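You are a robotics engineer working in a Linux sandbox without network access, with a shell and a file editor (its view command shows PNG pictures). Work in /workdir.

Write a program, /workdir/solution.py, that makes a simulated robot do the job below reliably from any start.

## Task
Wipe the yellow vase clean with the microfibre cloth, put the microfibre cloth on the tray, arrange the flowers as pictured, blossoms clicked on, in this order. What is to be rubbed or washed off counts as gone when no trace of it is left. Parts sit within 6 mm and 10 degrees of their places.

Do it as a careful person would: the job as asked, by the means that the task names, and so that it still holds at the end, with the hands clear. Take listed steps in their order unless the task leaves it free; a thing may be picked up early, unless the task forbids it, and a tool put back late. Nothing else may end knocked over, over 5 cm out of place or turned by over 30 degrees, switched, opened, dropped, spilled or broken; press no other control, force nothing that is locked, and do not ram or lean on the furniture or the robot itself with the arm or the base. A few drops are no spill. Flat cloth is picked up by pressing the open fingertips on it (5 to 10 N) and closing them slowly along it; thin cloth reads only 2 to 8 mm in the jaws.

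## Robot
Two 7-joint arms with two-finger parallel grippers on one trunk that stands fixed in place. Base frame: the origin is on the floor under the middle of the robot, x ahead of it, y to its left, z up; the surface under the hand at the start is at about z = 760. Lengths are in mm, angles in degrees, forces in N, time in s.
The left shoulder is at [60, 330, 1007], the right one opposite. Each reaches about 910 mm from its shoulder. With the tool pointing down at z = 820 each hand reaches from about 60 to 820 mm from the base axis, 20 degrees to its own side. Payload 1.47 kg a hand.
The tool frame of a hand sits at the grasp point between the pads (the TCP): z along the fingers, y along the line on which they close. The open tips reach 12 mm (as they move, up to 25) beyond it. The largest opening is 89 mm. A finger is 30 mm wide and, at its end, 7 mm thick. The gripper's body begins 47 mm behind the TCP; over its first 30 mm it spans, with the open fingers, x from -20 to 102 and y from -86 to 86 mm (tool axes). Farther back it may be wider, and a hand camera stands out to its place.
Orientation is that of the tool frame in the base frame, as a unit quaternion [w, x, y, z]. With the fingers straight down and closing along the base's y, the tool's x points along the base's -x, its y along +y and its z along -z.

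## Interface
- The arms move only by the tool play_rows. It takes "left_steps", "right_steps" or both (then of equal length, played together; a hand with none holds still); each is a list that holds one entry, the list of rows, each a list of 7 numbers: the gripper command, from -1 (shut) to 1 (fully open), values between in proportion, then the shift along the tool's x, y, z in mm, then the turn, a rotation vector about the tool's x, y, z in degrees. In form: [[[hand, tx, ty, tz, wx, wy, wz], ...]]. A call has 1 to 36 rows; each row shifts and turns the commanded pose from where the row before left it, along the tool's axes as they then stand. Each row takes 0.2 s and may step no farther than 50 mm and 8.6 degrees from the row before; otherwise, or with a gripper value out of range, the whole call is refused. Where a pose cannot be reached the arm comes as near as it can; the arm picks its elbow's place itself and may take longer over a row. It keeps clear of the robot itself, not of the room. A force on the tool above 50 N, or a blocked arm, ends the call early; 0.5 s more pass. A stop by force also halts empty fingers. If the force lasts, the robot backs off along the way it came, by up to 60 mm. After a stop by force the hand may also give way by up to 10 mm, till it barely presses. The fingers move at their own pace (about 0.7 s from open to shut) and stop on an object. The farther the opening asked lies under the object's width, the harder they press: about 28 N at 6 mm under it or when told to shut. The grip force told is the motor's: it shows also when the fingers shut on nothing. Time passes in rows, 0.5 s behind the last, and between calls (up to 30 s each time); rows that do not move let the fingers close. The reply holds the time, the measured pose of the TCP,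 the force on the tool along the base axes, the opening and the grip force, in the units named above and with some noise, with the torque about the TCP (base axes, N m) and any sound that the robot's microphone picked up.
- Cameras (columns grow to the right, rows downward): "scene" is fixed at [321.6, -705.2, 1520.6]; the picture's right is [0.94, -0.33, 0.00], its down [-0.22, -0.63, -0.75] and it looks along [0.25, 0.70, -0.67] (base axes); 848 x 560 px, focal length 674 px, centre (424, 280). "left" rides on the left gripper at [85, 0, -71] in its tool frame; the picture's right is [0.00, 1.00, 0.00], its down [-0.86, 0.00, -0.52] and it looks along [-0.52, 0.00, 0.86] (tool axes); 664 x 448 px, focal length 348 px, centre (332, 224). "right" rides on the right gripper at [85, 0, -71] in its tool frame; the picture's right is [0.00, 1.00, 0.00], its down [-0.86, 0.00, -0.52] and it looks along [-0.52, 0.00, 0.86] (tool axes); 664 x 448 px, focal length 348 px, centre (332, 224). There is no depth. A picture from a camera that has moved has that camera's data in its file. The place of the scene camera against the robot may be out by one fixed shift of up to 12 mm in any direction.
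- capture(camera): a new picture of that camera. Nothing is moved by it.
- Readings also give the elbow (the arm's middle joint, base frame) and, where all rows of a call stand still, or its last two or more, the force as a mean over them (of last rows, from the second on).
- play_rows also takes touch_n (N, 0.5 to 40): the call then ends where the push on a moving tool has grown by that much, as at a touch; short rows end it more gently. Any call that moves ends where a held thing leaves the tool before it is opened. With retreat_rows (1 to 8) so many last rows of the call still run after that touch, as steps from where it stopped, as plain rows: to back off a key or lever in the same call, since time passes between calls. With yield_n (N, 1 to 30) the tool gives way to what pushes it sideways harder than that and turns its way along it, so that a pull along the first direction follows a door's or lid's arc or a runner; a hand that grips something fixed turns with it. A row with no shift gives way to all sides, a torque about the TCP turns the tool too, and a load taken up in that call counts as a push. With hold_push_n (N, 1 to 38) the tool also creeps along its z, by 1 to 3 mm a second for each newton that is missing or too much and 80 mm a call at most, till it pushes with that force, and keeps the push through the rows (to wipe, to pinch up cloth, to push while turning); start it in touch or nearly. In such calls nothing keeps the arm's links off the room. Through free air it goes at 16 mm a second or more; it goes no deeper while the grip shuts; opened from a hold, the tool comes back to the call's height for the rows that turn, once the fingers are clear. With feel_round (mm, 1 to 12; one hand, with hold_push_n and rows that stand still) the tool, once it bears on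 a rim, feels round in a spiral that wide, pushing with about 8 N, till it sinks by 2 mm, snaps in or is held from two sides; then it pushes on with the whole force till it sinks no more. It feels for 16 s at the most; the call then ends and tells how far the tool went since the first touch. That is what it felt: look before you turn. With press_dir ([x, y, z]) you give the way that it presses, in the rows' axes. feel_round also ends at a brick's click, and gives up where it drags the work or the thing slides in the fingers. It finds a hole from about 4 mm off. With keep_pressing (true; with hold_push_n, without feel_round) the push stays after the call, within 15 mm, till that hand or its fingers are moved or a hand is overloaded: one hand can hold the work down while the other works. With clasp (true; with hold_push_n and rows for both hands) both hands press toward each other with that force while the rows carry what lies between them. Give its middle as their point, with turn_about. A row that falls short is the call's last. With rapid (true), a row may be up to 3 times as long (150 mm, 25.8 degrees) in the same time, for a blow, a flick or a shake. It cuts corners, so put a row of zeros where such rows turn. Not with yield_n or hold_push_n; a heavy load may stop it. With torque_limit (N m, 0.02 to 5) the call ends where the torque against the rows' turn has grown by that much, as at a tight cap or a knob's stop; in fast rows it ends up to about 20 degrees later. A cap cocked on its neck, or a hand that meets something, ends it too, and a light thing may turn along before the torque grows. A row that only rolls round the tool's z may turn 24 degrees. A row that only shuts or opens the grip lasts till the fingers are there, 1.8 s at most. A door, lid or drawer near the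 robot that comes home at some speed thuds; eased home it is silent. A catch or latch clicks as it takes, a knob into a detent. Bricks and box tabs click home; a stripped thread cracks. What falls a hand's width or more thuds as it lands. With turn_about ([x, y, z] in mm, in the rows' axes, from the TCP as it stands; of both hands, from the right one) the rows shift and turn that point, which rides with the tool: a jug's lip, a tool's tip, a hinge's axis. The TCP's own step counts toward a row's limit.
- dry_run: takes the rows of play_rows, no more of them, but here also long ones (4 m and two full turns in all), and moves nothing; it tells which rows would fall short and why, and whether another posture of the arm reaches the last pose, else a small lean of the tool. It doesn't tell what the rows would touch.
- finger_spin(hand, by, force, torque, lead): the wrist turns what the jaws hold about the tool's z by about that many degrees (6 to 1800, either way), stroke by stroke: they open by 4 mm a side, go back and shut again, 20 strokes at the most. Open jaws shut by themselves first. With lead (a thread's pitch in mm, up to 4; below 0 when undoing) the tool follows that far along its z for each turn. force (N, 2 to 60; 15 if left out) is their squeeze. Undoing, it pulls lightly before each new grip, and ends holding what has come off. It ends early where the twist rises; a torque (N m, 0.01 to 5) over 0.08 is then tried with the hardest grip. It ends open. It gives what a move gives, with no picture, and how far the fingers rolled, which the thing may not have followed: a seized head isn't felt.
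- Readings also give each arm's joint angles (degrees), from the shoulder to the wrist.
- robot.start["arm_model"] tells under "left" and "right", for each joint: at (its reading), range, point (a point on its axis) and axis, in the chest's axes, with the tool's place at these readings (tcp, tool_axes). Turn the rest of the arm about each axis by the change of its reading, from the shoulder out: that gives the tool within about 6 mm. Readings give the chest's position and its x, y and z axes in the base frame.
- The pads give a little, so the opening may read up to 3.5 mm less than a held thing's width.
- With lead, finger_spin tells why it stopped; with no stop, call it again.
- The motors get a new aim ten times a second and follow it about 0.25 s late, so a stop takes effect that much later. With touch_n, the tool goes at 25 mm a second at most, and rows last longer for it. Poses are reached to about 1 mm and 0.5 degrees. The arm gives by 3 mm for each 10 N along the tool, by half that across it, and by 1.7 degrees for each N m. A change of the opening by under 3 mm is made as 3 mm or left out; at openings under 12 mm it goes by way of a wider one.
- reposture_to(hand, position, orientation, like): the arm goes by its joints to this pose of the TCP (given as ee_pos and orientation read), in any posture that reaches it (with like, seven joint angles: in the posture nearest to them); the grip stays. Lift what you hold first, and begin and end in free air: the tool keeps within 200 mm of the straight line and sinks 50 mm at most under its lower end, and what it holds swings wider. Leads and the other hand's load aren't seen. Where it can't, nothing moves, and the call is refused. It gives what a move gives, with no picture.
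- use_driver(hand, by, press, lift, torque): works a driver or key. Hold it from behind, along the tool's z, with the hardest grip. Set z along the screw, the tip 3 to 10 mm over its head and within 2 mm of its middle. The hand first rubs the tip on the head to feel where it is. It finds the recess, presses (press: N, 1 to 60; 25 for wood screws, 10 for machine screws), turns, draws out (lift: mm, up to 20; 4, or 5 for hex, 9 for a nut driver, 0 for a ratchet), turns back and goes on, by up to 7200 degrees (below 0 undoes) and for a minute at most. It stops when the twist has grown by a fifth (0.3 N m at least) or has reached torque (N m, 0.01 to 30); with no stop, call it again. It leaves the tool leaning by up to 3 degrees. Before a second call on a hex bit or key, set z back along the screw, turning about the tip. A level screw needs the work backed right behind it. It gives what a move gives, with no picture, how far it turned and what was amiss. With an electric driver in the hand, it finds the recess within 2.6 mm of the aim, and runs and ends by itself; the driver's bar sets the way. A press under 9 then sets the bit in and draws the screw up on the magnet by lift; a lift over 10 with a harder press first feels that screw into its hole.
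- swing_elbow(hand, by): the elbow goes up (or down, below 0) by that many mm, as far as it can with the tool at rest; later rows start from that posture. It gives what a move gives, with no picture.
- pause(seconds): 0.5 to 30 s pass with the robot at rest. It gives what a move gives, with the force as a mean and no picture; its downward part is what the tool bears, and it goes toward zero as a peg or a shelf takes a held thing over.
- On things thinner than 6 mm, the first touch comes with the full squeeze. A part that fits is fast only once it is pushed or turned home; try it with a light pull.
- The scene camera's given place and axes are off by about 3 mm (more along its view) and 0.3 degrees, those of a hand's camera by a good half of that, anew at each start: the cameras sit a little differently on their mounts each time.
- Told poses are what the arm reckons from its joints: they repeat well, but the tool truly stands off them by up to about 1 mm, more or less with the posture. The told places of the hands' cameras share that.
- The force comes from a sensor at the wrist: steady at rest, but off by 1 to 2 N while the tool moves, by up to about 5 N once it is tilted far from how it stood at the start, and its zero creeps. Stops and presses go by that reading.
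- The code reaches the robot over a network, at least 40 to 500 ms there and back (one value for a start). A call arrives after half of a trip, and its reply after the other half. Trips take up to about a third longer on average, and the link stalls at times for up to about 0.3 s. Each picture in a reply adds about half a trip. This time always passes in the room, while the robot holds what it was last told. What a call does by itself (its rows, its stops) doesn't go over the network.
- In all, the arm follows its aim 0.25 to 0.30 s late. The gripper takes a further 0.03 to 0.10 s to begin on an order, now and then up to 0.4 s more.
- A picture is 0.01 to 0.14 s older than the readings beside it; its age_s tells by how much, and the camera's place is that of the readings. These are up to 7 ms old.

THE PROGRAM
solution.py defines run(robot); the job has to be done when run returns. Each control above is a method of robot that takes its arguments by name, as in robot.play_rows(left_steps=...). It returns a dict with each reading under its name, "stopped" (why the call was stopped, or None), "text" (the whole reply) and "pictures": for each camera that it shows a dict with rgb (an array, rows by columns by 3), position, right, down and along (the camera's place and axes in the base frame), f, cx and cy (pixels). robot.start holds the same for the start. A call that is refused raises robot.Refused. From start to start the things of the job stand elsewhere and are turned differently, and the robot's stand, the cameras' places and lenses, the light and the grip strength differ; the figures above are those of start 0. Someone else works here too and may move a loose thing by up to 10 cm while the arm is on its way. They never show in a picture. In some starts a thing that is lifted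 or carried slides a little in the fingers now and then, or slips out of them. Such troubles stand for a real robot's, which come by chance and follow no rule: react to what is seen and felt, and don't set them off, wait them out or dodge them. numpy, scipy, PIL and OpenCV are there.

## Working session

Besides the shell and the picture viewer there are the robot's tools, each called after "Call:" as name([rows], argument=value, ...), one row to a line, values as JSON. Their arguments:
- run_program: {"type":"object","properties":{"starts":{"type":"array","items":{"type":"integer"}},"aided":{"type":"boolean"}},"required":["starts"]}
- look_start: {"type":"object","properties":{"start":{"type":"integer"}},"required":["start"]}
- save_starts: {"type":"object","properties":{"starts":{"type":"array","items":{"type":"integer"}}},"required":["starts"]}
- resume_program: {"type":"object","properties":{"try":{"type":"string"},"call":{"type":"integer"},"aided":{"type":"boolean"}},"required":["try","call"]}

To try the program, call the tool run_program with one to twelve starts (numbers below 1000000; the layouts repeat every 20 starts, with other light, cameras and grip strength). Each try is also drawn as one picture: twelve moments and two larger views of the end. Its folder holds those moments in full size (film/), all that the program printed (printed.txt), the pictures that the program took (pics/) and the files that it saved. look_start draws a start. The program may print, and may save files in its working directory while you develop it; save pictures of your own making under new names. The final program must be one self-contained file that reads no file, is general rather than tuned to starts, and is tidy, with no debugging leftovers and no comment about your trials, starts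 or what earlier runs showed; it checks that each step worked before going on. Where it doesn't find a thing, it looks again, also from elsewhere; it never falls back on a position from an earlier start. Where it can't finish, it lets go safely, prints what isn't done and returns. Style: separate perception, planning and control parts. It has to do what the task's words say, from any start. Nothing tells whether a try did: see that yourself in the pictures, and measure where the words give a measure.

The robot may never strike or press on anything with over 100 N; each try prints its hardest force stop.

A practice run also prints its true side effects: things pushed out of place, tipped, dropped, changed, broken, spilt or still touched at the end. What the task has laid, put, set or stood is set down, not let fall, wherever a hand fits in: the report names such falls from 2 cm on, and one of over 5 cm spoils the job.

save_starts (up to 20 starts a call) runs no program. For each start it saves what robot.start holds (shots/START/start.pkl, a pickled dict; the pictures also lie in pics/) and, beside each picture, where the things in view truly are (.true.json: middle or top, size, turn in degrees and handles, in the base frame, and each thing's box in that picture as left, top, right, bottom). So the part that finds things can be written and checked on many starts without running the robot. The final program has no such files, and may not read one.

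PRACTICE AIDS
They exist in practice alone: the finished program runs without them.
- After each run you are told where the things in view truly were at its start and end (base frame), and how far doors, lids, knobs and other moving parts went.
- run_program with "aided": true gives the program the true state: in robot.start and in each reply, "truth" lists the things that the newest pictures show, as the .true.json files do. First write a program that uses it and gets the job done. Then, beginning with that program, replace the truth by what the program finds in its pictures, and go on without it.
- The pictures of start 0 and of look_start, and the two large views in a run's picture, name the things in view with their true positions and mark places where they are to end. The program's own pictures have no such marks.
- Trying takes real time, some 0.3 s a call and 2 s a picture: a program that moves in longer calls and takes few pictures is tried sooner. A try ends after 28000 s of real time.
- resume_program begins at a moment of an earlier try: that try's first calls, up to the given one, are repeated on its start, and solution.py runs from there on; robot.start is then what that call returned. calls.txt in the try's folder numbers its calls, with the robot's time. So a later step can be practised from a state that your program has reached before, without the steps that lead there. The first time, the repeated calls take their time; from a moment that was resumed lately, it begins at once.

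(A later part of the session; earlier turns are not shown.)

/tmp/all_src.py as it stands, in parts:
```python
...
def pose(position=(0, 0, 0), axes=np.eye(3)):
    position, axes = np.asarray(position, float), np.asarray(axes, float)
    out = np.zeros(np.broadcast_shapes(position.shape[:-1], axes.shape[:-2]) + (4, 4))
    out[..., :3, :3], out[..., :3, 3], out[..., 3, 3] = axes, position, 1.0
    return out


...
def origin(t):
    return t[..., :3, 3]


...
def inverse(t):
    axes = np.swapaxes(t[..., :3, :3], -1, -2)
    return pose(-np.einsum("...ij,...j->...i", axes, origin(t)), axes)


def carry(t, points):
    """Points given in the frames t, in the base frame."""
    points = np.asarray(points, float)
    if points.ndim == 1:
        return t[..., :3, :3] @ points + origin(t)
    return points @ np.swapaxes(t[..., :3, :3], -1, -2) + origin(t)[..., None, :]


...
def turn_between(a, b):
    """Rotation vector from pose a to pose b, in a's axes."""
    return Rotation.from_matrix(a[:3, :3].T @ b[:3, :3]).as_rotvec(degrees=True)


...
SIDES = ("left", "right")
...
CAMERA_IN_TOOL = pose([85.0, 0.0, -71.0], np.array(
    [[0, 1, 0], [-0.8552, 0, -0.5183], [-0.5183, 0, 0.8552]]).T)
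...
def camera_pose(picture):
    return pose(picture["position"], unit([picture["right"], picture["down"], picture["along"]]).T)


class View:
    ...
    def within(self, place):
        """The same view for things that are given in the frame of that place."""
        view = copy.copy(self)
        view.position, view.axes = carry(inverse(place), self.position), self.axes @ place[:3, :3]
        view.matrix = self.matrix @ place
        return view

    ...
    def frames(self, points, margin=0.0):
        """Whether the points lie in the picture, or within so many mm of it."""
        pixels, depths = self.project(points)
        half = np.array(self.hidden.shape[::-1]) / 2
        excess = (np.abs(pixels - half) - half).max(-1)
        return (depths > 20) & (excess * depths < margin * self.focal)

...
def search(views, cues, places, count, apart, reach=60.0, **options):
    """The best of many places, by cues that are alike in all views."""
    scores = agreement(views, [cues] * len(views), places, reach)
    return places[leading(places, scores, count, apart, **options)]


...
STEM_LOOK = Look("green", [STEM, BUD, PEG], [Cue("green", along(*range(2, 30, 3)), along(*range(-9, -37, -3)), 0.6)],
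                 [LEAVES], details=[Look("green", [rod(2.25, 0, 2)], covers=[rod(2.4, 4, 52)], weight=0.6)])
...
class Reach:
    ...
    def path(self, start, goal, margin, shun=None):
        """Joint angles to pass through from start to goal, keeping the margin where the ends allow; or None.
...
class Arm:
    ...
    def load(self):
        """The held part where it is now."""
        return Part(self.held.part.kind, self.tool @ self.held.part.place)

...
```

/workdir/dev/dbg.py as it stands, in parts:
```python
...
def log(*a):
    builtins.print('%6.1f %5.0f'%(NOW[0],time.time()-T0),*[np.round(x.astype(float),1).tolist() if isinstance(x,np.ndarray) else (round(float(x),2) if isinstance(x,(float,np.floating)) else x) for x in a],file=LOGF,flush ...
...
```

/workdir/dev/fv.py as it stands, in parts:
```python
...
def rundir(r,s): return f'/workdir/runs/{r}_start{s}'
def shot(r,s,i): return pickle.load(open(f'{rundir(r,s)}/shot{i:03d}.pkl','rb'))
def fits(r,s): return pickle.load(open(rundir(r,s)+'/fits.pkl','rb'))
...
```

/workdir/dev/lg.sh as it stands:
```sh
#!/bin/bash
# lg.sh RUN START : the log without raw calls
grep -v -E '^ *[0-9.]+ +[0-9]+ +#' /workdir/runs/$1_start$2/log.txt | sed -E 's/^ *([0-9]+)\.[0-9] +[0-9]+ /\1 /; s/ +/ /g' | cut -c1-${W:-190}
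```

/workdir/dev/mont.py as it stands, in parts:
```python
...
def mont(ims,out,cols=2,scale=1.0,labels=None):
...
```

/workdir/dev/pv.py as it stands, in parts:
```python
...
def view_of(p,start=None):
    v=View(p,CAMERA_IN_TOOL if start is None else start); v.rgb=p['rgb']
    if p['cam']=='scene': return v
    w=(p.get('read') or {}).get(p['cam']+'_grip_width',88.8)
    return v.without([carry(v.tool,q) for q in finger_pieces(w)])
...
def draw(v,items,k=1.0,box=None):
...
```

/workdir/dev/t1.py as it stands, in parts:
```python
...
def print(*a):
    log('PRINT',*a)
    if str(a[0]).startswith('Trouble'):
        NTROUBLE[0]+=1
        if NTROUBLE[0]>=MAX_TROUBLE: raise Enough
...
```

View /workdir/runs/022_start1003/film.png

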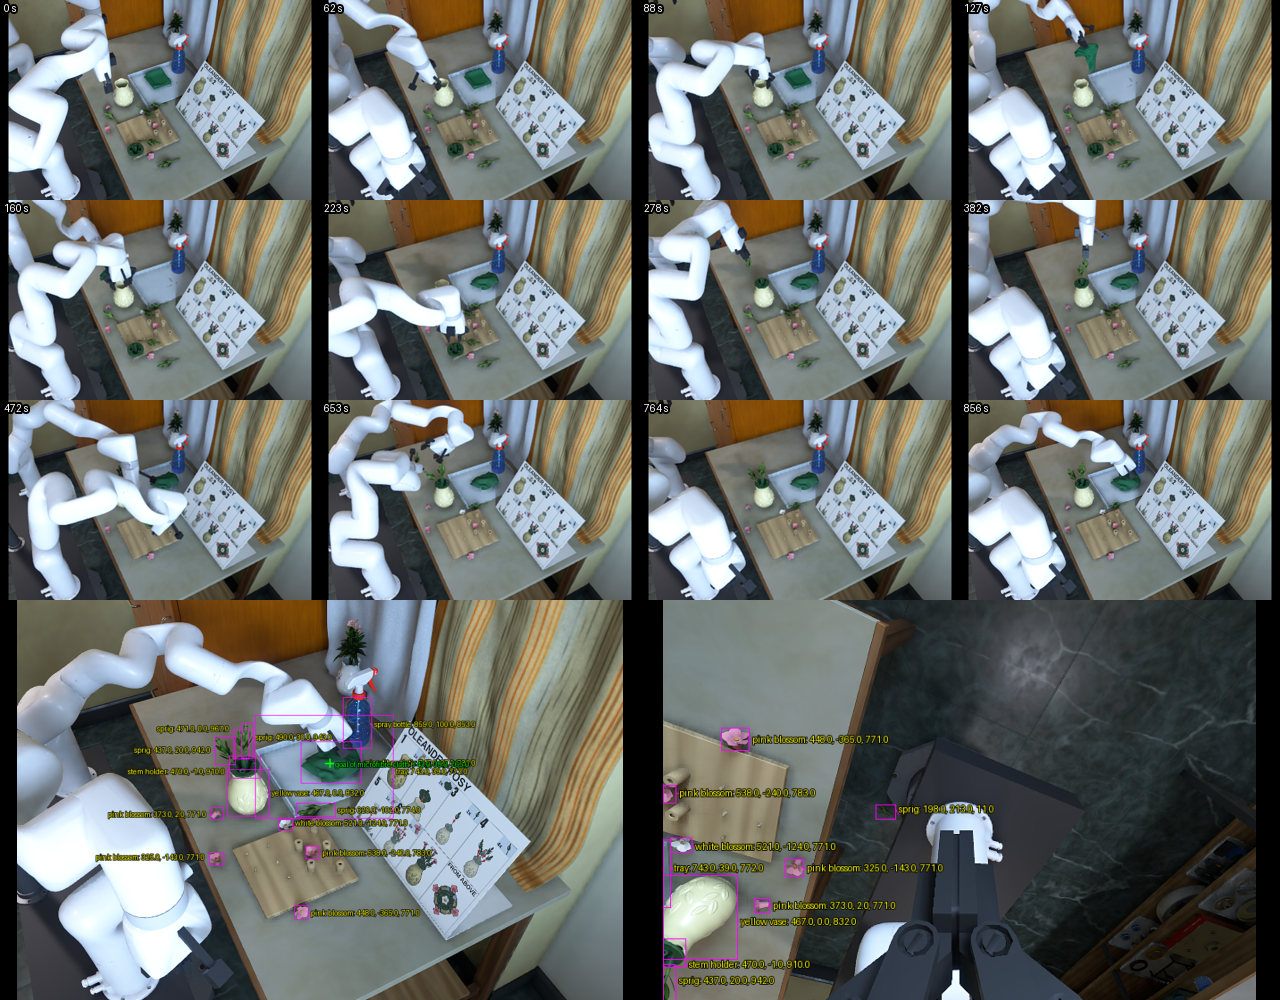

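```bash
cd /workdir; awk '$1>500 && $1<530' runs/022_start1003/log.txt | cut -c1-170 | grep -v shot; cd dev; python fv.py 022 1003 22,23l,14,15l,24l,27l 110 2.2
```

```text
 501.4  1621    #312 repo l [368.7, 96.4, 1220.4] F [1.2, 0.7, -2.2] w 10.8 q [35, -28, 1, 108, 3, 80, 52]   
 503.6  1625    #313 repo l [406.8, 62.0, 1079.9] F [0.8, 0.9, -1.6] w 10.8 q [39, -24, -2, 128, 2, 55, 53]   
 503.6  1625 PLANT 2 l  c0.3 [426, 45, 1009] t20 
 504.6  1627    #314 play l [409.4, 37.9, 1112.8] F [0.9, 1.0, -1.6] w 10.8 q [39, -20, 0, 120, 1, 60, 56]   
 506.2  1632    #316 play l [443.4, 93.2, 1145.0] F [1.3, 1.0, -2.5] w 10.8 q [36, -20, -5, 115, 2, 66, 47]   
 508.2  1636    #318 play l [393.1, 112.9, 1063.5] F [0.8, 0.8, -2.0] w 10.8 q [37, -32, -5, 137, 1, 55, 49]   
 510.0  1641    #320 play l [355.8, 45.0, 1070.4] F [1.3, 0.7, -2.0] w 10.8 q [39, -29, 4, 134, 2, 55, 59]   
 511.4  1645    #322 play l [407.2, 62.6, 1080.3] F [0.2, 0.4, -1.7] w 10.8 q [37, -23, 0, 128, 2, 56, 53]   
 511.4  1646   fit22 find_held STEM_LOOK 5@77 0.56 d [-6.3, -1.4, -0.9] [-1.8, -1.5, -0.7] err [2.4 6.1 3.8] tilt 19/20
 511.4  1647   fit23 near Pholder 5@77 0.64 d [-1.2, 0.7, 0.8] [-1.2, 0.7, 0.8] err [0.6 3.6 2.9] tilt 0/0
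 513.5  1651    #324 play l [412.1, 45.8, 1043.6] F [1.3, 0.7, -2.3] w 10.8 q [36, -21, 4, 132, -2, 47, 58]   
 515.0  1655    #325 play l [413.3, 45.3, 1038.6] F [1.1, 0.8, -1.7] w 10.8 q [36, -20, 4, 133, -3, 46, 59] {'touch_n': 3.0}  stopped in row 4 (left hand): the force on t
 515.0  1655   touch -> True 43.06 
 516.0  1656    #326 play l [412.3, 45.8, 1043.0] F [1.0, 0.8, -2.1] w 10.8 q [36, -21, 4, 132, -3, 47, 59]   
 516.9  1658    #327 play l [411.9, 45.6, 1045.3] F [0.4, 0.6, -1.8] w 10.8 q [36, -21, 4, 132, -3, 47, 59]   
 518.5  1662    #328 play l [413.9, 44.8, 1038.3] F [1.1, 0.8, -1.6] w 10.8 q [35, -20, 4, 133, -3, 46, 59] {'touch_n': 3.0}  stopped in row 4 (left hand): the force on t
 518.5  1662   touch -> True 40.95 
 519.4  1664    #329 play l [411.9, 46.0, 1044.4] F [0.8, 0.4, -2.1] w 10.8 q [35, -21, 4, 132, -2, 47, 59]   
 520.4  1666    #330 play l [414.8, 46.8, 1044.4] F [0.9, 0.5, -2.2] w 10.8 q [35, -21, 4, 132, -2, 47, 59]   
 524.0  1676    #331 play l [424.7, 39.1, 1008.1] F [1.2, 0.2, -1.5] w 10.8 q [35, -17, 5, 135, -3, 40, 59] {'touch_n': 3.0}  stopped in row 15 (left hand): the force on 
 524.0  1676   touch -> True 8.99 
 525.1  1680    #332 play l [424.7, 39.1, 1008.0] F [1.1, 0.1, -2.2] w 30.1 q [35, -16, 5, 135, -3, 40, 59]   
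 526.0  1682    #333 play l [412.6, 47.0, 1044.8] F [1.0, 0.5, -1.7] w 30.1 q [35, -21, 5, 132, -2, 47, 58]   
 527.0  1685    #334 play l [421.8, 13.4, 1054.6] F [0.8, 0.3, -1.6] w 30.1 q [35, -16, 7, 126, -3, 48, 62]   
 528.5  1688    #336 play l [444.2, 58.2, 1054.2] F [1.3, 0.5, -2.0] w 30.1 q [33, -18, 3, 128, -2, 48, 54]   
 529.9  1692    #338 play l [403.3, 78.9, 1035.4] F [0.8, 1.2, -1.9] w 30.1 q [33, -26, 3, 138, -1, 46, 55]   
```

View /workdir/v/m.png

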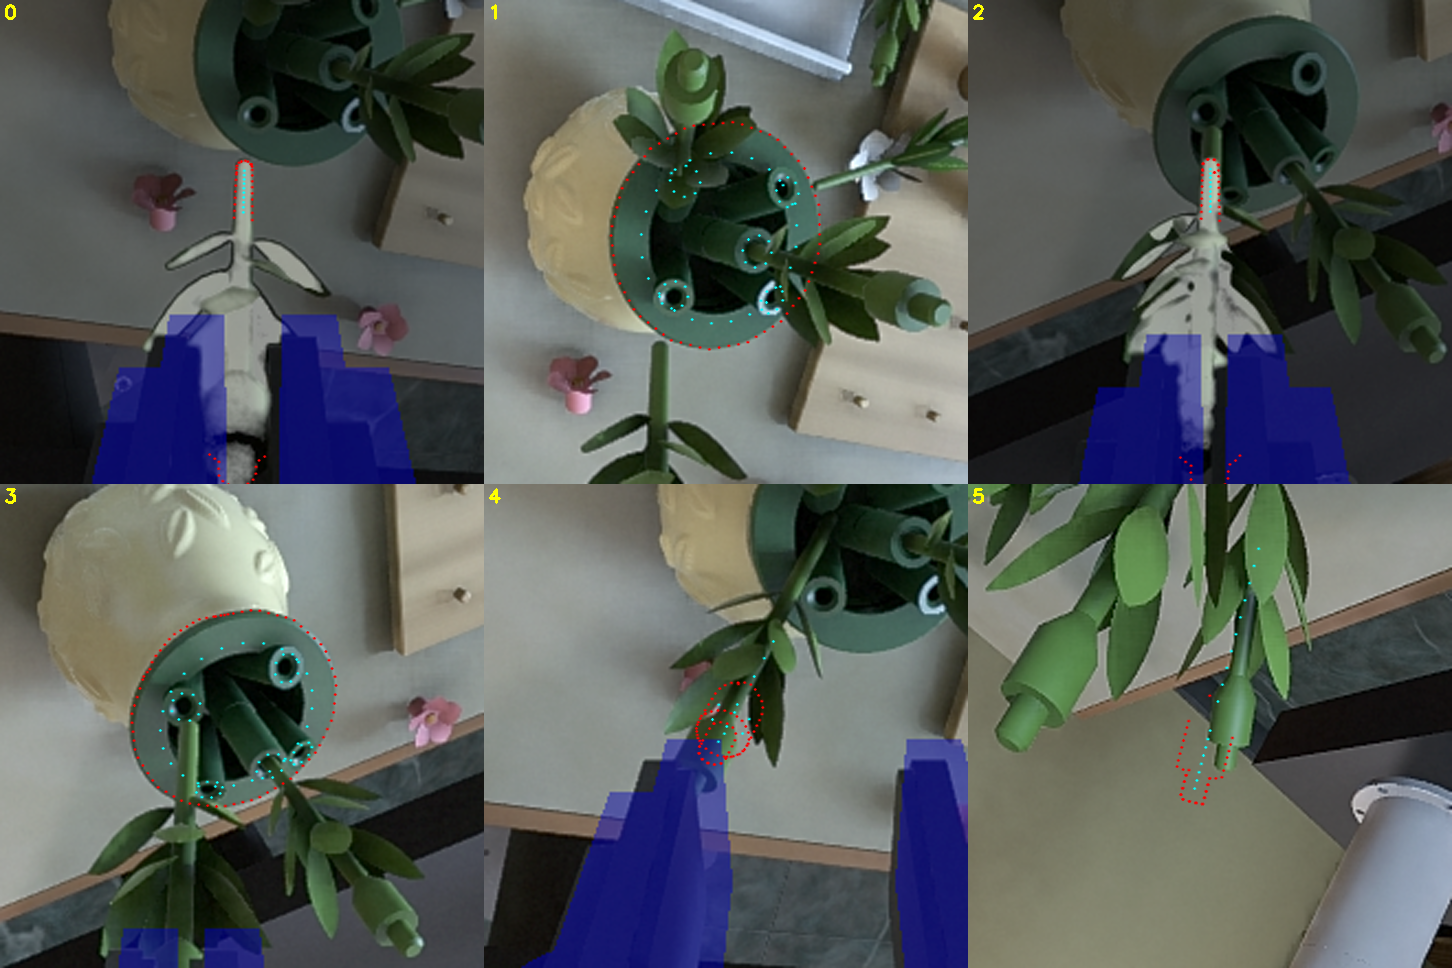

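```bash
cd /workdir; cat > dev/pl.py <<'E'
import sys,glob,re
for d in sorted(glob.glob(f'/workdir/runs/{sys.argv[1]}_start*')):
    L=open(d+'/log.txt').read().split('\n'); out=[]; cur=None
    for l in L:
        w=l.split()
        if len(w)<3: continue
        if w[2]=='PLANT': cur=[w[3]+w[4]]; out.append(cur)
        elif w[2] in('PICK','CLICK','SET_DOWN','SEEK','HAND_OVER','SURVEY'): cur=None
        elif cur is not None and w[2]=='touch': cur.append('%.1f'%(float(w[5])-12.5))
        elif cur is not None and 'find_held' in l: cur.append('(%s %s)'%(w[6],re.search(r'd (\[.*?\])',l).group(1).replace(' ','')))
    print(d[-9:],' | '.join(' '.join(c) for c in out))
E
python dev/pl.py 021; python dev/pl.py 022
```

```text
_start134 0l (0.54 [-2.8,-1.4,0.8]) 1.4 | 1l (0.59 [-0.2,-1.3,1.2]) 2.2 | 2r (0.57 [-0.5,-0.1,0.2]) 2.0 | 4l (0.50 [-6.1,-0.2,-0.2]) 0.5 | 3l (0.57 [-3.5,-0.8,0.8]) 29.0 28.5 28.9 29.0 28.8 21.5 | 3l (0.59 [0.4,1.9,0.3]) 28.0 29.0 23.5 4.2
_start136 0l (0.53 [1.4,-0.3,0.0]) 1.4 | 4l (0.53 [0.6,-2.5,0.9]) -0.2 | 1r (0.53 [2.6,-1.7,-0.8]) 1.4 | 3l (0.62 [-1.5,-1.5,0.1]) 1.0 | 2l (0.63 [-2.2,-2.6,0.5]) 2.0
_start138 0l (0.56 [-0.9,-1.3,1.1]) 0.1 | 4l (0.61 [-0.4,-2.1,0.8]) 1.1 | 1l (0.63 [-3.4,-1.8,0.7]) 2.1 | 3r (0.55 [0.4,0.5,-0.1]) -0.6 | 2l (0.62 [-4.6,-0.8,0.8]) 3.1
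_start161 0l (0.63 [-0.0,2.5,-0.8]) -2.8 | 4l (0.51 [-0.7,-1.7,0.2]) 26.5 0.9 | 1l (0.57 [-1.1,-2.4,-0.1]) -1.9 | 3l (0.59 [0.8,0.7,-0.3]) -2.8 | 2r (0.56 [-0.1,-1.5,0.4]) -1.0
_start162 0l (0.64 [0.2,-1.7,0.4]) 0.2 | 4l (0.60 [-0.7,-0.0,0.3]) -0.5 | 1r (0.57 [1.8,0.2,-0.6]) 0.8 | 3l (0.64 [-2.8,1.0,0.5]) 0.9 | 2r (0.52 [-1.8,-1.0,0.3]) -1.6
_start163 0l (0.58 [-1.5,0.7,0.4]) 3.0
_start169 0l (0.59 [-1.2,-0.5,1.0]) -2.3 | 4l (0.56 [-2.5,-0.3,0.3]) -1.9 | 1l (0.63 [-0.1,1.0,0.4]) 1.1 | 3l (0.59 [1.4,-0.5,1.1]) -2.7 | 2r (0.50 [0.9,-0.7,0.2]) -4.0
_start172 0l (0.58 [-3.4,-0.2,0.5]) -0.7 | 1l (0.57 [-6.3,0.8,1.6]) -0.5 | 2l (0.57 [-0.8,0.9,0.3]) -1.2 | 4r (0.61 [-1.6,0.3,0.5]) -1.7 | 3l (0.58 [-2.2,0.2,-0.3]) -0.1
start1001 0l (0.54 [-1.5,2.0,0.5]) -2.8 | 4l (0.56 [-1.1,1.3,0.5]) -0.8 | 1l (0.51 [-2.8,2.0,0.3]) -3.4 | 3r (0.61 [0.2,-0.8,1.0]) -1.2 | 2r (0.53 [5.1,1.0,0.7]) -0.0
start1003 0r (0.56 [-1.2,2.6,0.2]) -0.5 | 1l (0.58 [-1.0,-0.7,-0.1]) 29.8 29.1 29.4 28.1 30.6 26.9 | 1l (0.58 [6.7,0.2,-0.1]) 5.2 5.1 5.1 34.7 0.1 | 2l (0.56 [-6.3,-1.4,-0.9]) 30.6 28.5 -3.5 | 2l (0.59 [0.6,-1.0,-0.8]) -0.6
start1004 0r (0.56 [1.3,10.6,-0.6]) 0.9 | 2l (0.59 [-1.8,2.4,0.6]) 27.2 0.1 | 3l (0.60 [-1.3,0.8,0.1]) 0.1 | 1l (0.58 [-4.6,1.7,0.2]) 30.1 28.8 28.5 -1.5 | 4r (0.38 [-2.6,-1.4,0.1]) 26.9 -0.8
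start1006 0l (0.53 [0.4,1.5,0.3]) 27.8 1.7 | 4l (0.57 [-1.3,1.0,1.2]) -0.5 | 1l (0.64 [-2.5,0.8,0.6]) -1.0 | 3r (0.49 [-5.2,0.3,0.6]) 26.9 26.4 29.5 31.3 -1.3 | 2l (0.63 [-1.3,0.1,0.2]) 0.9
start1007 0l (0.54 [-0.9,-0.8,-0.0]) 2.7 | 1l (0.63 [-1.5,-3.0,0.1]) -1.2 | 2l (0.49 [-0.5,-0.5,0.7]) -2.1 | 4l (0.49 [-2.6,0.1,1.0]) -2.1 | 3l (0.58 [-2.5,-1.5,1.3]) 26.1 28.4 29.9 27.5 29.4 29.1 | 3l (0.61 [10.5,2.0,0.3]) 0.4
start1009 0l (0.63 [-2.0,1.7,0.8]) -0.8 | 4l (0.54 [-5.7,-0.8,1.2]) 0.9 | 1l (0.54 [-5.7,-0.9,0.9]) 0.0 | 3r (0.45 [-1.7,0.9,0.0]) -0.7 | 2r (0.52 [0.9,0.4,0.2]) -1.2
start1011 0l (0.58 [-3.2,-0.5,0.2]) 26.8 -1.3 | 4l (0.56 [-3.4,-0.8,0.1]) -3.6 | 1r (0.57 [2.7,0.5,-0.9]) 1.8 | 3l (0.59 [-0.4,-0.0,0.8]) -1.8 | 2l (0.64 [-1.0,-2.1,-0.7]) 1.0
start1014 0l (0.52 [-0.2,-2.5,0.3]) 27.9 29.0 29.1 29.1 -1.0 | 1l (0.57 [-0.2,-0.2,0.0]) 27.2 29.0 28.8 -1.3 | 2l (0.58 [-0.1,-0.1,-0.2]) -2.7 | 4r (0.52 [-0.5,0.4,0.4]) -4.3 | 3l (0.57 [-4.2,-2.2,-0.3]) 25.0 1.9
```

```bash
cd /workdir/dev; ls ../runs/022_start1004/pics | head -8; cat > /tmp/t.py <<'E'
import sys; sys.path.insert(0,'/workdir/dev')
from fv import *
np.set_printoptions(suppress=True,precision=2,linewidth=200)
def tool_read(p):
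    c=p['cam']; w,x,y,z=p['read'][c+'_orientation']; return pose(p['read'][c+'_ee_pos'],Rotation.from_quat([x,y,z,w]).as_matrix())
for r,s in [('022',x) for x in ('1003','1004','1006','1014','1001')]:
  F=fits(r,s); print(s)
  for k,f in enumerate(F):
    if f['who']=='find_held' and f['look']=='STEM_LOOK':
        i,b=f['shots'][-1]; p=shot(r,s,i); t=tool_read(p)
        D=inverse(t)@b
        tip=origin(f['after'])
        print('  ',k,p['cam'],'tool-vs-read',origin(D),turn_between(t,b),'at tip',carry(D,tip)-tip,'tip',tip, 'age',p['age_s'])
E
python /tmp/t.py
```

```text
000_left.json
000_left.png
000_right.json
000_right.png
000_scene.json
000_scene.png
004_left.json
004_left.png
1003
   8 right tool-vs-read [-0.07  0.02 -0.32] [ 0.01 -0.01 -0.05] at tip [-0.08 -0.04 -0.32] tip [ 36.13   2.81 121.88] age 0.043
   14 left tool-vs-read [ 2.06 -2.01  0.13] [ 0.11 -0.03 -0.08] at tip [ 1.99 -2.25  0.12] tip [ -1.36  -0.3  127.82] age 0.047
   16 left tool-vs-read [ 1.6  -1.31 -0.73] [ 0.11 -0.02 -0.05] at tip [ 1.55 -1.57 -0.74] tip [  5.32  -0.1  127.74] age 0.026
   22 left tool-vs-read [ 2.68 -0.95  0.18] [ 0.08  0.1  -0.06] at tip [ 2.89 -1.11  0.18] tip [ -6.64  -1.67 126.33] age 0.039
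   42 left tool-vs-read [ 0.4  -1.77  0.14] [ 0.04 -0.    0.1 ] at tip [ 0.4  -1.85  0.14] tip [  0.13  -1.94 125.78] age 0.049
1004
   8 right tool-vs-read [-0.35  1.32 -0.35] [ 0.14  0.01 -0.01] at tip [-0.33  1.01 -0.33] tip [ 19.98  10.83 126.34] age 0.077
   14 left tool-vs-read [ 0.43 -1.89 -0.24] [ 0.19  0.01 -0.05] at tip [ 0.46 -2.3  -0.22] tip [ -0.99   2.67 127.46] age 0.063
   20 left tool-vs-read [-0.32 -1.49  0.05] [ 0.12 -0.11 -0.08] at tip [-0.56 -1.75  0.04] tip [ -1.37   1.2  126.87] age 0.08
   26 left tool-vs-read [ 0.49 -2.28 -0.12] [ 0.25  0.14 -0.1 ] at tip [ 0.8  -2.82 -0.11] tip [ -5.49   2.1  127.4 ] age 0.088
   32 right tool-vs-read [-2.13  0.54 -0.6 ] [0.03 0.13 0.11] at tip [-1.83  0.45 -0.59] tip [ -2.12  -1.56 127.47] age 0.087
1006
   8 left tool-vs-read [-1.28 -1.89  0.52] [-0.14 -0.01  0.  ] at tip [-1.3  -1.59  0.53] tip [ 37.23   1.15 122.4 ] age 0.123
   14 left tool-vs-read [-1.41 -2.12  0.78] [-0.05 -0.05 -0.06] at tip [-1.53 -2.01  0.78] tip [ -1.57   0.6  128.24] age 0.119
   20 left tool-vs-read [-1.72 -0.23  0.4 ] [-0.04  0.12 -0.03] at tip [-1.46 -0.14  0.4 ] tip [ -2.34   0.96 127.94] age 0.109
   26 right tool-vs-read [0.57 2.2  0.35] [ 0.08 -0.12  0.09] at tip [0.31 2.01 0.34] tip [ -4.9    0.46 127.86] age 0.106
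   32 left tool-vs-read [-1.3   0.54  1.36] [-0.24  0.1  -0.02] at tip [-1.09  1.03  1.3 ] tip [ 35.66   0.52 122.42] age 0.117
1014
   9 left tool-vs-read [-0.29  2.   -0.36] [-0.03 -0.11  0.07] at tip [-0.55  2.05 -0.36] tip [ -0.42  -2.45 127.78] age 0.042
   15 left tool-vs-read [0.35 1.41 0.42] [-0.14 -0.07 -0.08] at tip [0.19 1.7  0.42] tip [  0.27  -0.44 127.09] age 0.019
   22 left tool-vs-read [ 0.73  1.46 -0.11] [-0.08  0.   -0.01] at tip [ 0.73  1.62 -0.11] tip [ -0.32  -1.84 126.65] age 0.037
   28 right tool-vs-read [-0.14 -1.1   0.18] [ 0.07 -0.22  0.04] at tip [-0.62 -1.26  0.18] tip [  0.14   0.49 127.63] age 0.039
   36 left tool-vs-read [ 0.82  1.69 -0.46] [-0.09 -0.23 -0.  ] at tip [ 0.3   1.89 -0.48] tip [ -4.81  -1.2  126.44] age 0.027
1001
   10 left tool-vs-read [-1.13 -1.21  0.3 ] [-0.06 -0.04 -0.05] at tip [-1.22 -1.08  0.3 ] tip [ -1.32   2.02 127.43] age 0.047
   23 left tool-vs-read [-1.57 -0.96 -0.24] [-0.15 -0.09  0.1 ] at tip [-1.78 -0.62 -0.26] tip [ -0.33   2.25 126.5 ] age 0.023
   31 left tool-vs-read [-1.64 -1.39 -0.09] [ 0.03 -0.01 -0.08] at tip [-1.67 -1.46 -0.08] tip [ -2.38   1.43 127.16] age 0.032
   35 right tool-vs-read [-0.1  -0.23 -0.06] [-0.05  0.01  0.11] at tip [-0.09 -0.06 -0.06] tip [ 35.56   0.34 123.32] age 0.05
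   41 right tool-vs-read [-0.24  1.35  0.17] [-0.04 -0.02  0.08] at tip [-0.27  1.45  0.17] tip [  5.09   1.38 127.7 ] age 0.024
```

```bash
cd /workdir/dev; cat > /tmp/t.py <<'E'
import sys,json; sys.path.insert(0,'/workdir/dev')
from fv import *
np.set_printoptions(suppress=True,precision=2,linewidth=200)
def tool_read(p):
    c=p['cam']; w,x,y,z=p['read'][c+'_orientation']; return pose(p['read'][c+'_ee_pos'],Rotation.from_quat([x,y,z,w]).as_matrix())
for r,s in [('022',x) for x in ('1003','1004','1006','1014')]:
  n=len(glob.glob(rundir(r,s)+'/shot*.pkl'))
  P=[]
  for i in range(n):
      p=shot(r,s,i); p.pop('rgb'); P.append(p)
  for cam in SIDES:
    Q=[p for p in P if p['cam']==cam and cam+'_orientation' in p['read']]
    T=np.array([tool_read(p) for p in Q]); C=np.array([camera_pose(p) for p in Q])
    N=T@CAMERA_IN_TOOL
    db=origin(C)-origin(N); dt=np.einsum('nji,nj->ni',T[:,:3,:3],db)
    rb=Rotation.from_matrix(C[:,:3,:3]@N[:,:3,:3].transpose(0,2,1)).as_rotvec(degrees=True); rt=np.einsum('nji,nj->ni',T[:,:3,:3],rb)
    print(s,cam,len(Q),'pos base',db.mean(0),db.std(0),'tool',dt.mean(0),dt.std(0)); print('      rot base',rb.mean(0),rb.std(0),'tool',rt.mean(0),rt.std(0))
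    j=json.load(open(rundir(r,s)+f'/pics/000_{cam}.json'))
  print(j)
E
python /tmp/t.py
```

```text
1003 left 81 pos base [1.2  0.64 0.16] [0.31 0.35 0.4 ] tool [ 0.3  -0.69 -0.07] [1.   0.6  0.57]
      rot base [ 0.03 -0.04  0.  ] [0.07 0.08 0.07] tool [0.03 0.06 0.  ] [0.07 0.07 0.06]
1003 right 65 pos base [-0.96 -0.8  -0.83] [0.27 0.31 0.33] tool [-0.43 -0.1   0.66] [0.78 1.05 0.41]
      rot base [ 0.08 -0.01 -0.01] [0.07 0.1  0.07] tool [0.02 0.1  0.01] [0.07 0.07 0.07]
{'position': [259.2, -184.8, 1189.1], 'right': [-0.0004, 1.0, 0.0008], 'down': [0.8552, -0.0001, 0.5183], 'along': [0.5183, 0.0009, -0.8552], 'f': 347.9, 'cx': 332.0, 'cy': 224.0, 'age_s': 0.031}
1004 left 109 pos base [0.7  0.81 0.02] [0.34 0.35 0.41] tool [ 0.05 -0.63 -0.09] [0.8  0.58 0.44]
      rot base [ 0.07 -0.05 -0.01] [0.09 0.09 0.07] tool [0.05 0.07 0.  ] [0.1  0.08 0.07]
1004 right 84 pos base [-0.56 -0.79 -0.65] [0.42 0.36 0.28] tool [0.03 0.29 0.53] [0.81 0.76 0.39]
      rot base [ 0.09 -0.06 -0.01] [0.09 0.1  0.07] tool [0.02 0.09 0.01] [0.11 0.11 0.07]
{'position': [304.8, -248.0, 1179.0], 'right': [-0.0003, 1.0, 0.0008], 'down': [0.8563, -0.0001, 0.5165], 'along': [0.5165, 0.0008, -0.8563], 'f': 347.9, 'cx': 332.0, 'cy': 224.0, 'age_s': 0.093}
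1006 left 127 pos base [-0.83  0.79  0.07] [0.39 0.4  0.48] tool [-0.5   0.16 -0.05] [0.59 0.94 0.59]
      rot base [-0.1   0.02 -0.01] [0.08 0.08 0.07] tool [-0.04  0.09  0.01] [0.08 0.07 0.08]
1006 right 82 pos base [ 1.01 -0.71 -0.73] [0.35 0.34 0.5 ] tool [0.15 0.66 0.69] [0.94 0.66 0.55]
      rot base [-0.03 -0.   -0.02] [0.09 0.09 0.06] tool [-0.02  0.05  0.01] [0.08 0.08 0.06]
{'position': [277.8, -149.9, 1214.6], 'right': [-0.001, 1.0, -0.0025], 'down': [0.8564, 0.0022, 0.5164], 'along': [0.5164, -0.0016, -0.8564], 'f': 347.9, 'cx': 332.0, 'cy': 224.0, 'age_s': 0.131}
1014 left 131 pos base [ 0.21 -0.97  0.07] [0.41 0.36 0.38] tool [ 0.61  0.36 -0.02] [0.56 0.64 0.44]
      rot base [-0.06  0.04  0.05] [0.07 0.08 0.06] tool [-0.04  0.05 -0.05] [0.07 0.09 0.06]
1014 right 71 pos base [-0.21  0.82 -0.63] [0.38 0.34 0.37] tool [ 0.28 -0.16  0.67] [0.58 0.64 0.44]
      rot base [0.02 0.08 0.05] [0.08 0.1  0.06] tool [ 0.03  0.05 -0.05] [0.09 0.11 0.05]
{'position': [339.6, -182.0, 1122.7], 'right': [-0.0006, 1.0, -0.0005], 'down': [0.8561, 0.0008, 0.5169], 'along': [0.5169, -0.0002, -0.8561], 'f': 347.9, 'cx': 332.0, 'cy': 224.0, 'age_s': 0.049}
```

```bash
cd /workdir/dev; cat > /tmp/t.py <<'E'
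import sys,json; sys.path.insert(0,'/workdir/dev')
from fv import *
np.set_printoptions(suppress=True,precision=2,linewidth=200)
def tool_read(p):
    c=p['cam']; w,x,y,z=p['read'][c+'_orientation']; return pose(p['read'][c+'_ee_pos'],Rotation.from_quat([x,y,z,w]).as_matrix())
for r,s in [('022',x) for x in ('1003','1004','1006','1014','1001','1011')]:
  n=len(glob.glob(rundir(r,s)+'/shot*.pkl'))
  P=[]
  for i in range(n):
      p=shot(r,s,i); p.pop('rgb'); P.append(p)
  F=fits(r,s)
  for cam in SIDES:
    Q=[p for p in P if p['cam']==cam and cam+'_orientation' in p['read']]
    T=np.array([tool_read(p) for p in Q]); C=np.array([camera_pose(p) for p in Q])
    N=T@CAMERA_IN_TOOL
    db=origin(C)-origin(N)
    rb=Rotation.from_matrix(C[:,:3,:3]@N[:,:3,:3].transpose(0,2,1)).as_rotvec(degrees=True)
    A=np.concatenate([np.tile(np.eye(3),(len(Q),1,1)),T[:,:3,:3]],2).reshape(-1,6)
    x=np.linalg.lstsq(A,db.ravel(),rcond=None)[0]; y=np.linalg.lstsq(A,rb.ravel(),rcond=None)[0]
    H=[]
    for f in F:
        if f['who']=='find_held' and f['look']=='Hpink' and len(f['shots'])>1 and P[f['shots'][-1][0]]['cam']==cam:
            i,b=f['shots'][-1]; H.append(carry(CAMERA_IN_TOOL@inverse(camera_pose(P[i]))@b@f['after'],22*Z))
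    print(s,cam[0],'pos base',x[:3],'tool',x[3:],'rot base',y[:3],'tool',y[3:],'held',np.round(H,1).tolist())
E
python /tmp/t.py
```

```text
1003 l pos base [1.13 0.74 0.47] tool [0.12 0.   0.36] rot base [ 0.05  0.   -0.  ] tool [ 0.01  0.08 -0.01] held []
1003 r pos base [-1.01 -0.82 -0.6 ] tool [0.06 0.07 0.25] rot base [ 0.05  0.01 -0.  ] tool [0.01 0.09 0.01] held []
1004 l pos base [0.73 0.81 0.37] tool [ 0.   -0.05  0.38] rot base [ 0.09 -0.   -0.01] tool [0.   0.09 0.01] held [[0.2, -0.5, 12.2], [0.9, -0.1, 13.5]]
1004 r pos base [-0.59 -0.84 -0.4 ] tool [ 0.14 -0.03  0.26] rot base [ 0.1  -0.03 -0.01] tool [-0.01  0.08  0.01] held [[-0.6, -3.0, 13.3], [0.4, -3.2, 12.2]]
1006 l pos base [-0.9   0.86  0.42] tool [ 0.16 -0.02  0.38] rot base [-0.06  0.04 -0.01] tool [-0.01  0.07  0.  ] held [[0.5, -2.2, 14.0], [0.3, 0.9, 14.1], [1.1, 0.2, 12.2]]
1006 r pos base [ 0.99 -0.76 -0.28] tool [ 0.07 -0.01  0.49] rot base [-0.05  0.03 -0.  ] tool [-0.01  0.08  0.01] held [[1.2, -1.2, 13.6]]
1014 l pos base [ 0.14 -0.91  0.52] tool [ 0.13 -0.01  0.48] rot base [-0.02  0.07  0.06] tool [-0.    0.08  0.  ] held [[0.1, 1.4, 13.9], [-0.7, -1.9, 13.3], [-0.2, 0.7, 13.4]]
1014 r pos base [-0.24  0.8  -0.31] tool [0.01 0.04 0.34] rot base [-0.01  0.1   0.04] tool [-0.01  0.07 -0.01] held [[-0.2, -2.7, 14.8]]
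1001 l pos base [-0.75  0.65  0.22] tool [ 0.12 -0.07  0.27] rot base [-0.01  0.05  0.05] tool [-0.02  0.1   0.02] held [[0.6, 1.2, 13.1], [0.3, 1.9, 12.8], [-0.8, 1.9, 12.8]]
1001 r pos base [ 0.8  -0.51 -0.43] tool [0.06 0.02 0.27] rot base [-0.03  0.06  0.04] tool [-0.    0.07  0.  ] held [[0.5, 0.9, 13.7]]
1011 l pos base [ 0.58 -0.98  0.36] tool [0.12 0.02 0.3 ] rot base [-0.07  0.02  0.03] tool [-0.01  0.08 -0.  ] held [[0.5, 1.4, 11.9], [-0.7, -1.4, 13.1], [-0.4, -1.9, 11.7]]
1011 r pos base [-0.59  0.78 -0.29] tool [ 0.08 -0.03  0.38] rot base [-0.06  0.01 -0.02] tool [-0.01  0.09 -0.05] held [[-1.5, 3.1, 12.6]]
```

```bash
cd /workdir/dev; cat > /tmp/t.py <<'E'
import sys,json; sys.path.insert(0,'/workdir/dev')
from fv import *
ims=[]
for r,s,k in (('022','1003',14),('022','1007',None)):
    F=fits(r,s)
    if k is None: k=[i for i,f in enumerate(F) if f['look']=='STEM_LOOK'][4]
    f=F[k]
    for i in f['extra']+[f['shots'][0][0]]:
        v=view_of(shot(r,s,i)); u=v.within(v.tool); u.hidden=u.hidden*0
        ims.append(draw(u,[(STEM_LOOK,f['after'])],3,(carry(f['after'],15*Z),50)))
mont(ims,'/workdir/v/m.png',5,1.0)
E
python /tmp/t.py
```

```text
(no output)
```

View /workdir/v/m.png

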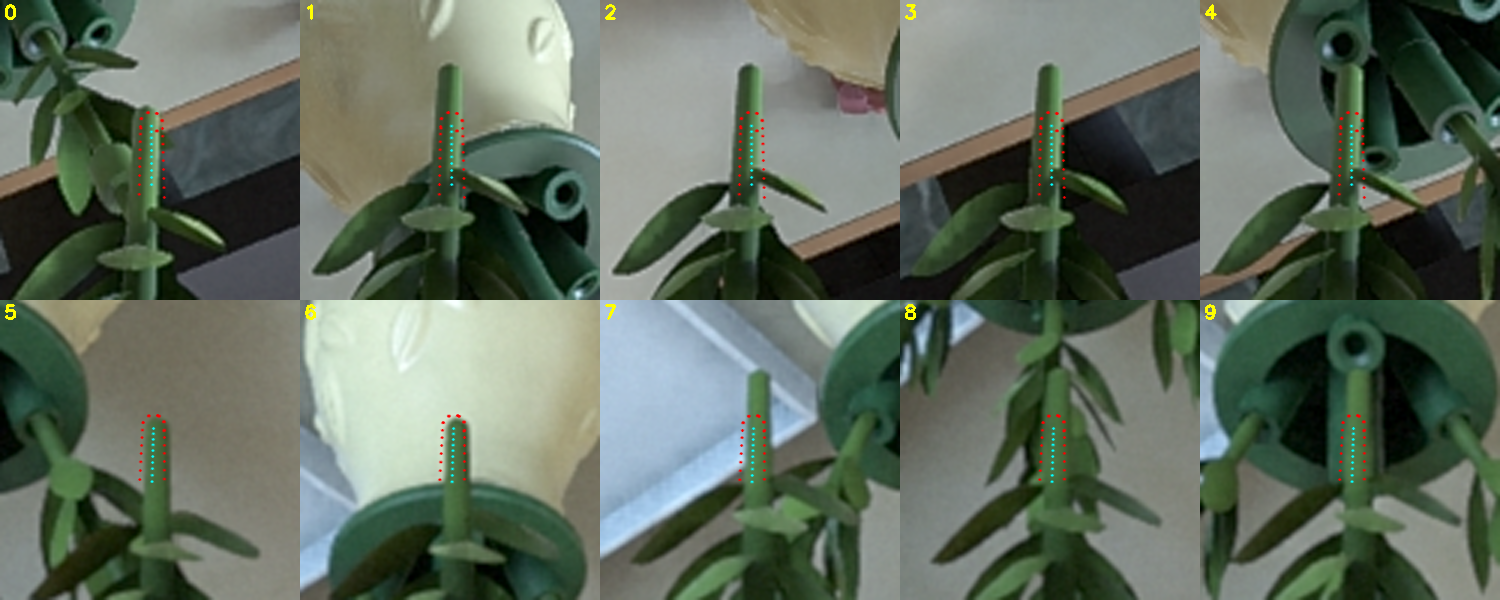

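```bash
cd /workdir; W=135 dev/lg.sh 022 1009 | awk '$1>170 && $1<345 || $1>800' ; echo; W=135 dev/lg.sh 022 1007 | awk '$1>915'
```

```text
175 LAY_CLOTH
191 touch -> True 20.13 
194 FIND_TRACE
201 find_trace -> None
201 TURN_VASE 93.84
206 fit2 hold_vase VASE_LOOK 1@17 0.53 d [0.2, -3.5, 0.0] [0.2, -3.5, 0.0] err [ 2.8 -3.5 0. ] tilt 0/0
210 touch -> False 0.1 
219 turn_vase -> 1.64
219 CHECK_CLOTH
231 PRINT Trouble: the cloth is not seen.
231 SURVEY
271 survey -> ho 0.67 sp 0.66 sp 0.59 sp 0.58 sp 0.56 sp 0.55 wh 0.31 wh 0.27 pi 0.54 pi 0.48 pi 0.49 pi 0.49
271 CHECK_CLOTH
303 PRINT Trouble: the cloth is not seen.
303 SURVEY
342 survey -> ho 0.60 sp 0.67 sp 0.61 sp 0.60 sp 0.53 sp 0.46 wh 0.38 wh 0.24 pi 0.46 pi 0.46 pi 0.44 pi 0.40
342 CHECK_CLOTH
806 fit28 find_held STEM_LOOK 5@110 0.45 d [-1.7, 0.9, 0.0] [0.1, -0.3, 0.1] err [-0.7 1. -3.2] tilt 19/20
806 fit29 near Pholder 5@110 0.61 d [-0.6, 6.7, 0.7] [-0.6, 6.7, 0.7] err [-1.3 1.6 -2.2] tilt 0/0
813 touch -> True 11.78 
824 fit30 find_planted BUD_LOOK 4@114 0.73 d [-0.3, -0.0, 0.2] [1.8, 0.2, -0.4] err [ 0.8 -0.1 -2.4] tilt 21/23
824 PICK sprig 2
824 pick -> l stem22 c3.3 [402, -266, 786] t0 a80
845 relocate -> fit31 sprig 0.65 [ 366. -254. 770.] err [-2.9 -1.8 -0.6] tilt 82/81
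845 pick -> l leaves52 c5.5 [358, -246, 788] t0 a82
853 touch -> False 0.39 
861 PRINT Trouble: the left hand shut to 43.2 mm on the sprig's leaves.
863 PICK sprig 2
863 pick -> l stem22 c5.8 [390, -276, 787] t0 a82
872 relocate -> fit32 sprig 0.68 [ 367. -253. 771.] err [-2.1 -1.4 0.2] tilt 81/81
872 pick -> l stem22 c5.3 [392, -274, 786] t0 a81
879 touch -> True 7.72 
879 PRINT Trouble: the left fingers meet something on their way.
881 PICK sprig 2
881 pick -> l stem22 c6.4 [398, -279, 786] t0 a81
890 relocate -> fit33 sprig 0.69 [ 367. -254. 771.] err [-2.1 -1.6 -0.2] tilt 82/81
890 pick -> l stem22 c6.4 [398, -279, 786] t0 a82
896 touch -> False 0.32 
898 seize -> left stem 4.8
899 HAND_OVER l c1.4 [442, -242, 860] t22 
905 flank -> r c1.8 [417, -344, 984] t22 
916 fit34 find_shown TOP_LOOK 4@130 0.75 d [1.2, 3.0, -1.7] [2.0, 4.3, 1.0] err [0.3 2.4 0. ] tilt 59/59
916 fit35 find_shown TOP_LOOK 4@130 0.75 d [1.2, 3.0, -1.8] [2.1, 4.4, 1.0] err [0.3 2.4 0. ] tilt 58/59
925 touch -> False 0.56 
926 seize -> right bud 11.6
939 PLANT 2 r c0.3 [337, 111, 1006] t12 
950 fit36 find_held STEM_LOOK 5@135 0.52 d [0.9, 0.4, 0.2] [0.3, 0.3, 0.4] err [-1.8 -0.6 -3.4] tilt 20/20
950 fit37 near Pholder 5@135 0.57 d [-0.5, 2.9, 0.8] [-0.5, 2.9, 0.8] err [ 0.2 1.4 -1.4] tilt 0/0
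956 touch -> True 11.33 
966 fit38 find_planted BUD_LOOK 4@139 0.73 d [0.4, 0.1, 0.8] [-3.7, -1.6, -0.8] err [-1.3 1.2 -1.5] tilt 22/23
966 SURVEY
1000 fit39 near Pholder 7@146 0.15 d [-1.3, -2.6, 0.6] [-1.3, -2.6, 0.6] err [-2.1 -2.2 -0.8] tilt 0/0
1000 fit40 near Pholder 7@146 0.15 d [-4.4, 0.4, 0.6] [-4.4, 0.4, 0.6] err [ 2.1 -3.4 -0.8] tilt 0/0
1000 survey -> wh 0.32 wh 0.25 pi 0.54 pi 0.58 pi 0.59 pi 0.50 pi 0.18
1000 PICK white 0
1000 pick -> r sides50 c9.7 [217, -424, 788] t40 a52
1032 PRINT Trouble: the white blossom is not where it was seen.
1032 SURVEY
1075 fit41 near Pholder 8@157 0.21 d [0.7, -3.2, 0.6] [0.7, -3.2, 0.6] err [-0.2 -2.8 -0.8] tilt 0/0
1075 fit42 near Pholder 8@157 0.13 d [1.0, 1.5, 0.4] [1.0, 1.5, 0.4] err [-1.3 -2.5 -1. ] tilt 0/0
1075 survey -> wh 0.24 wh 0.23 pi 0.49 pi 0.48 pi 0.57 pi 0.54
1075 PICK white 0
1075 pick -> none
1075 PRINT Trouble: no white blossom is seen within reach.
1075 ENOUGH
1075 END

931 relocate -> fit43 white 0.83 [ 483. -292. 772.] err [-0.8 -0.7 0.6] tilt 69/68
931 pick -> r sides50 c5.5 [473, -302, 791] t20 a51
937 touch -> False 0.6 
939 seize -> right sides 32.7
940 SET_DOWN right
940 fit44 find_held Hwhite 1@152 0.45 d [-0.0, 2.3, 0.7] [-0.3, 1.9, 0.3] err [-1.1 -0.2 0.6] tilt 68/68
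944 PRINT Trouble: the white blossom has slipped out of the right hand.
944 SURVEY
973 fit45 near Pholder 8@160 0.25 d [0.6, 0.8, 1.9] [0.6, 0.8, 1.9] err [0.6 0.5 0.7] tilt 0/0
973 fit46 near Pholder 8@160 0.18 d [5.6, 2.5, -0.3] [5.6, 2.5, -0.3] err [ 1.3 3.3 -1.6] tilt 0/0
973 survey -> wh 0.29 wh 0.26 pi 0.59 pi 0.55 pi 0.58 pi 0.60
973 PICK white 0
973 pick -> r sides50 c9.3 [521, -276, 788] t0 a67
1005 PRINT Trouble: the white blossom is not where it was seen.
1005 PICK white 0
1005 pick -> none
1005 PRINT Trouble: no white blossom is seen within reach.
1005 ENOUGH
1005 END
```

```bash
cd /workdir/dev; cat > /tmp/t.py <<'E'
import sys,json; sys.path.insert(0,'/workdir/dev')
from fv import *
ims=[]
for r,s,rng,c in (('022','1009',range(140,158),(353,-292,770)),('022','1007',range(153,164),(519,-266,771))):
    for i in rng:
        try: v=view_of(shot(r,s,i))
        except Exception: continue
        if v.frames(np.array(c,float),-5):
            im=draw(v,[],2.5,(np.array(c,float),40)); cv2.putText(im,'%s %d'%(s,i),(40,15),0,0.5,(255,255,0)); ims.append(im)
mont(ims,'/workdir/v/m.png',7,1.0)
E
python /tmp/t.py; grep -E "shot" ../runs/022_start1009/log.txt | awk '$1>219 && $1<350' | cut -c1-40 | tr '\n' ';'
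```

```text
 231.3  1071    #95 shot 18 right; 242.2  1088    #100 shot 19 left; 245.6  1093    #102 shot 20 left; 248.7  1099    #104 shot 21 left; 251.3  1103    #106 shot 22 left; 262.4  1120    #111 shot 23 right; 265.8  1125    #113 shot 24 right; 268.8  1130    #115 shot 25 right; 271.5  1135    #117 shot 26 right; 303.1  1196    #120 shot 27 right; 314.6  1212    #125 shot 28 left; 318.1  1218    #127 shot 29 left; 321.1  1222    #129 shot 30 left; 324.3  1228    #131 shot 31 left; 332.7  1239    #135 shot 32 right; 336.2  1245    #137 shot 33 right; 338.6  1249    #139 shot 34 right; 342.1  1254    #141 shot 35 right;
```

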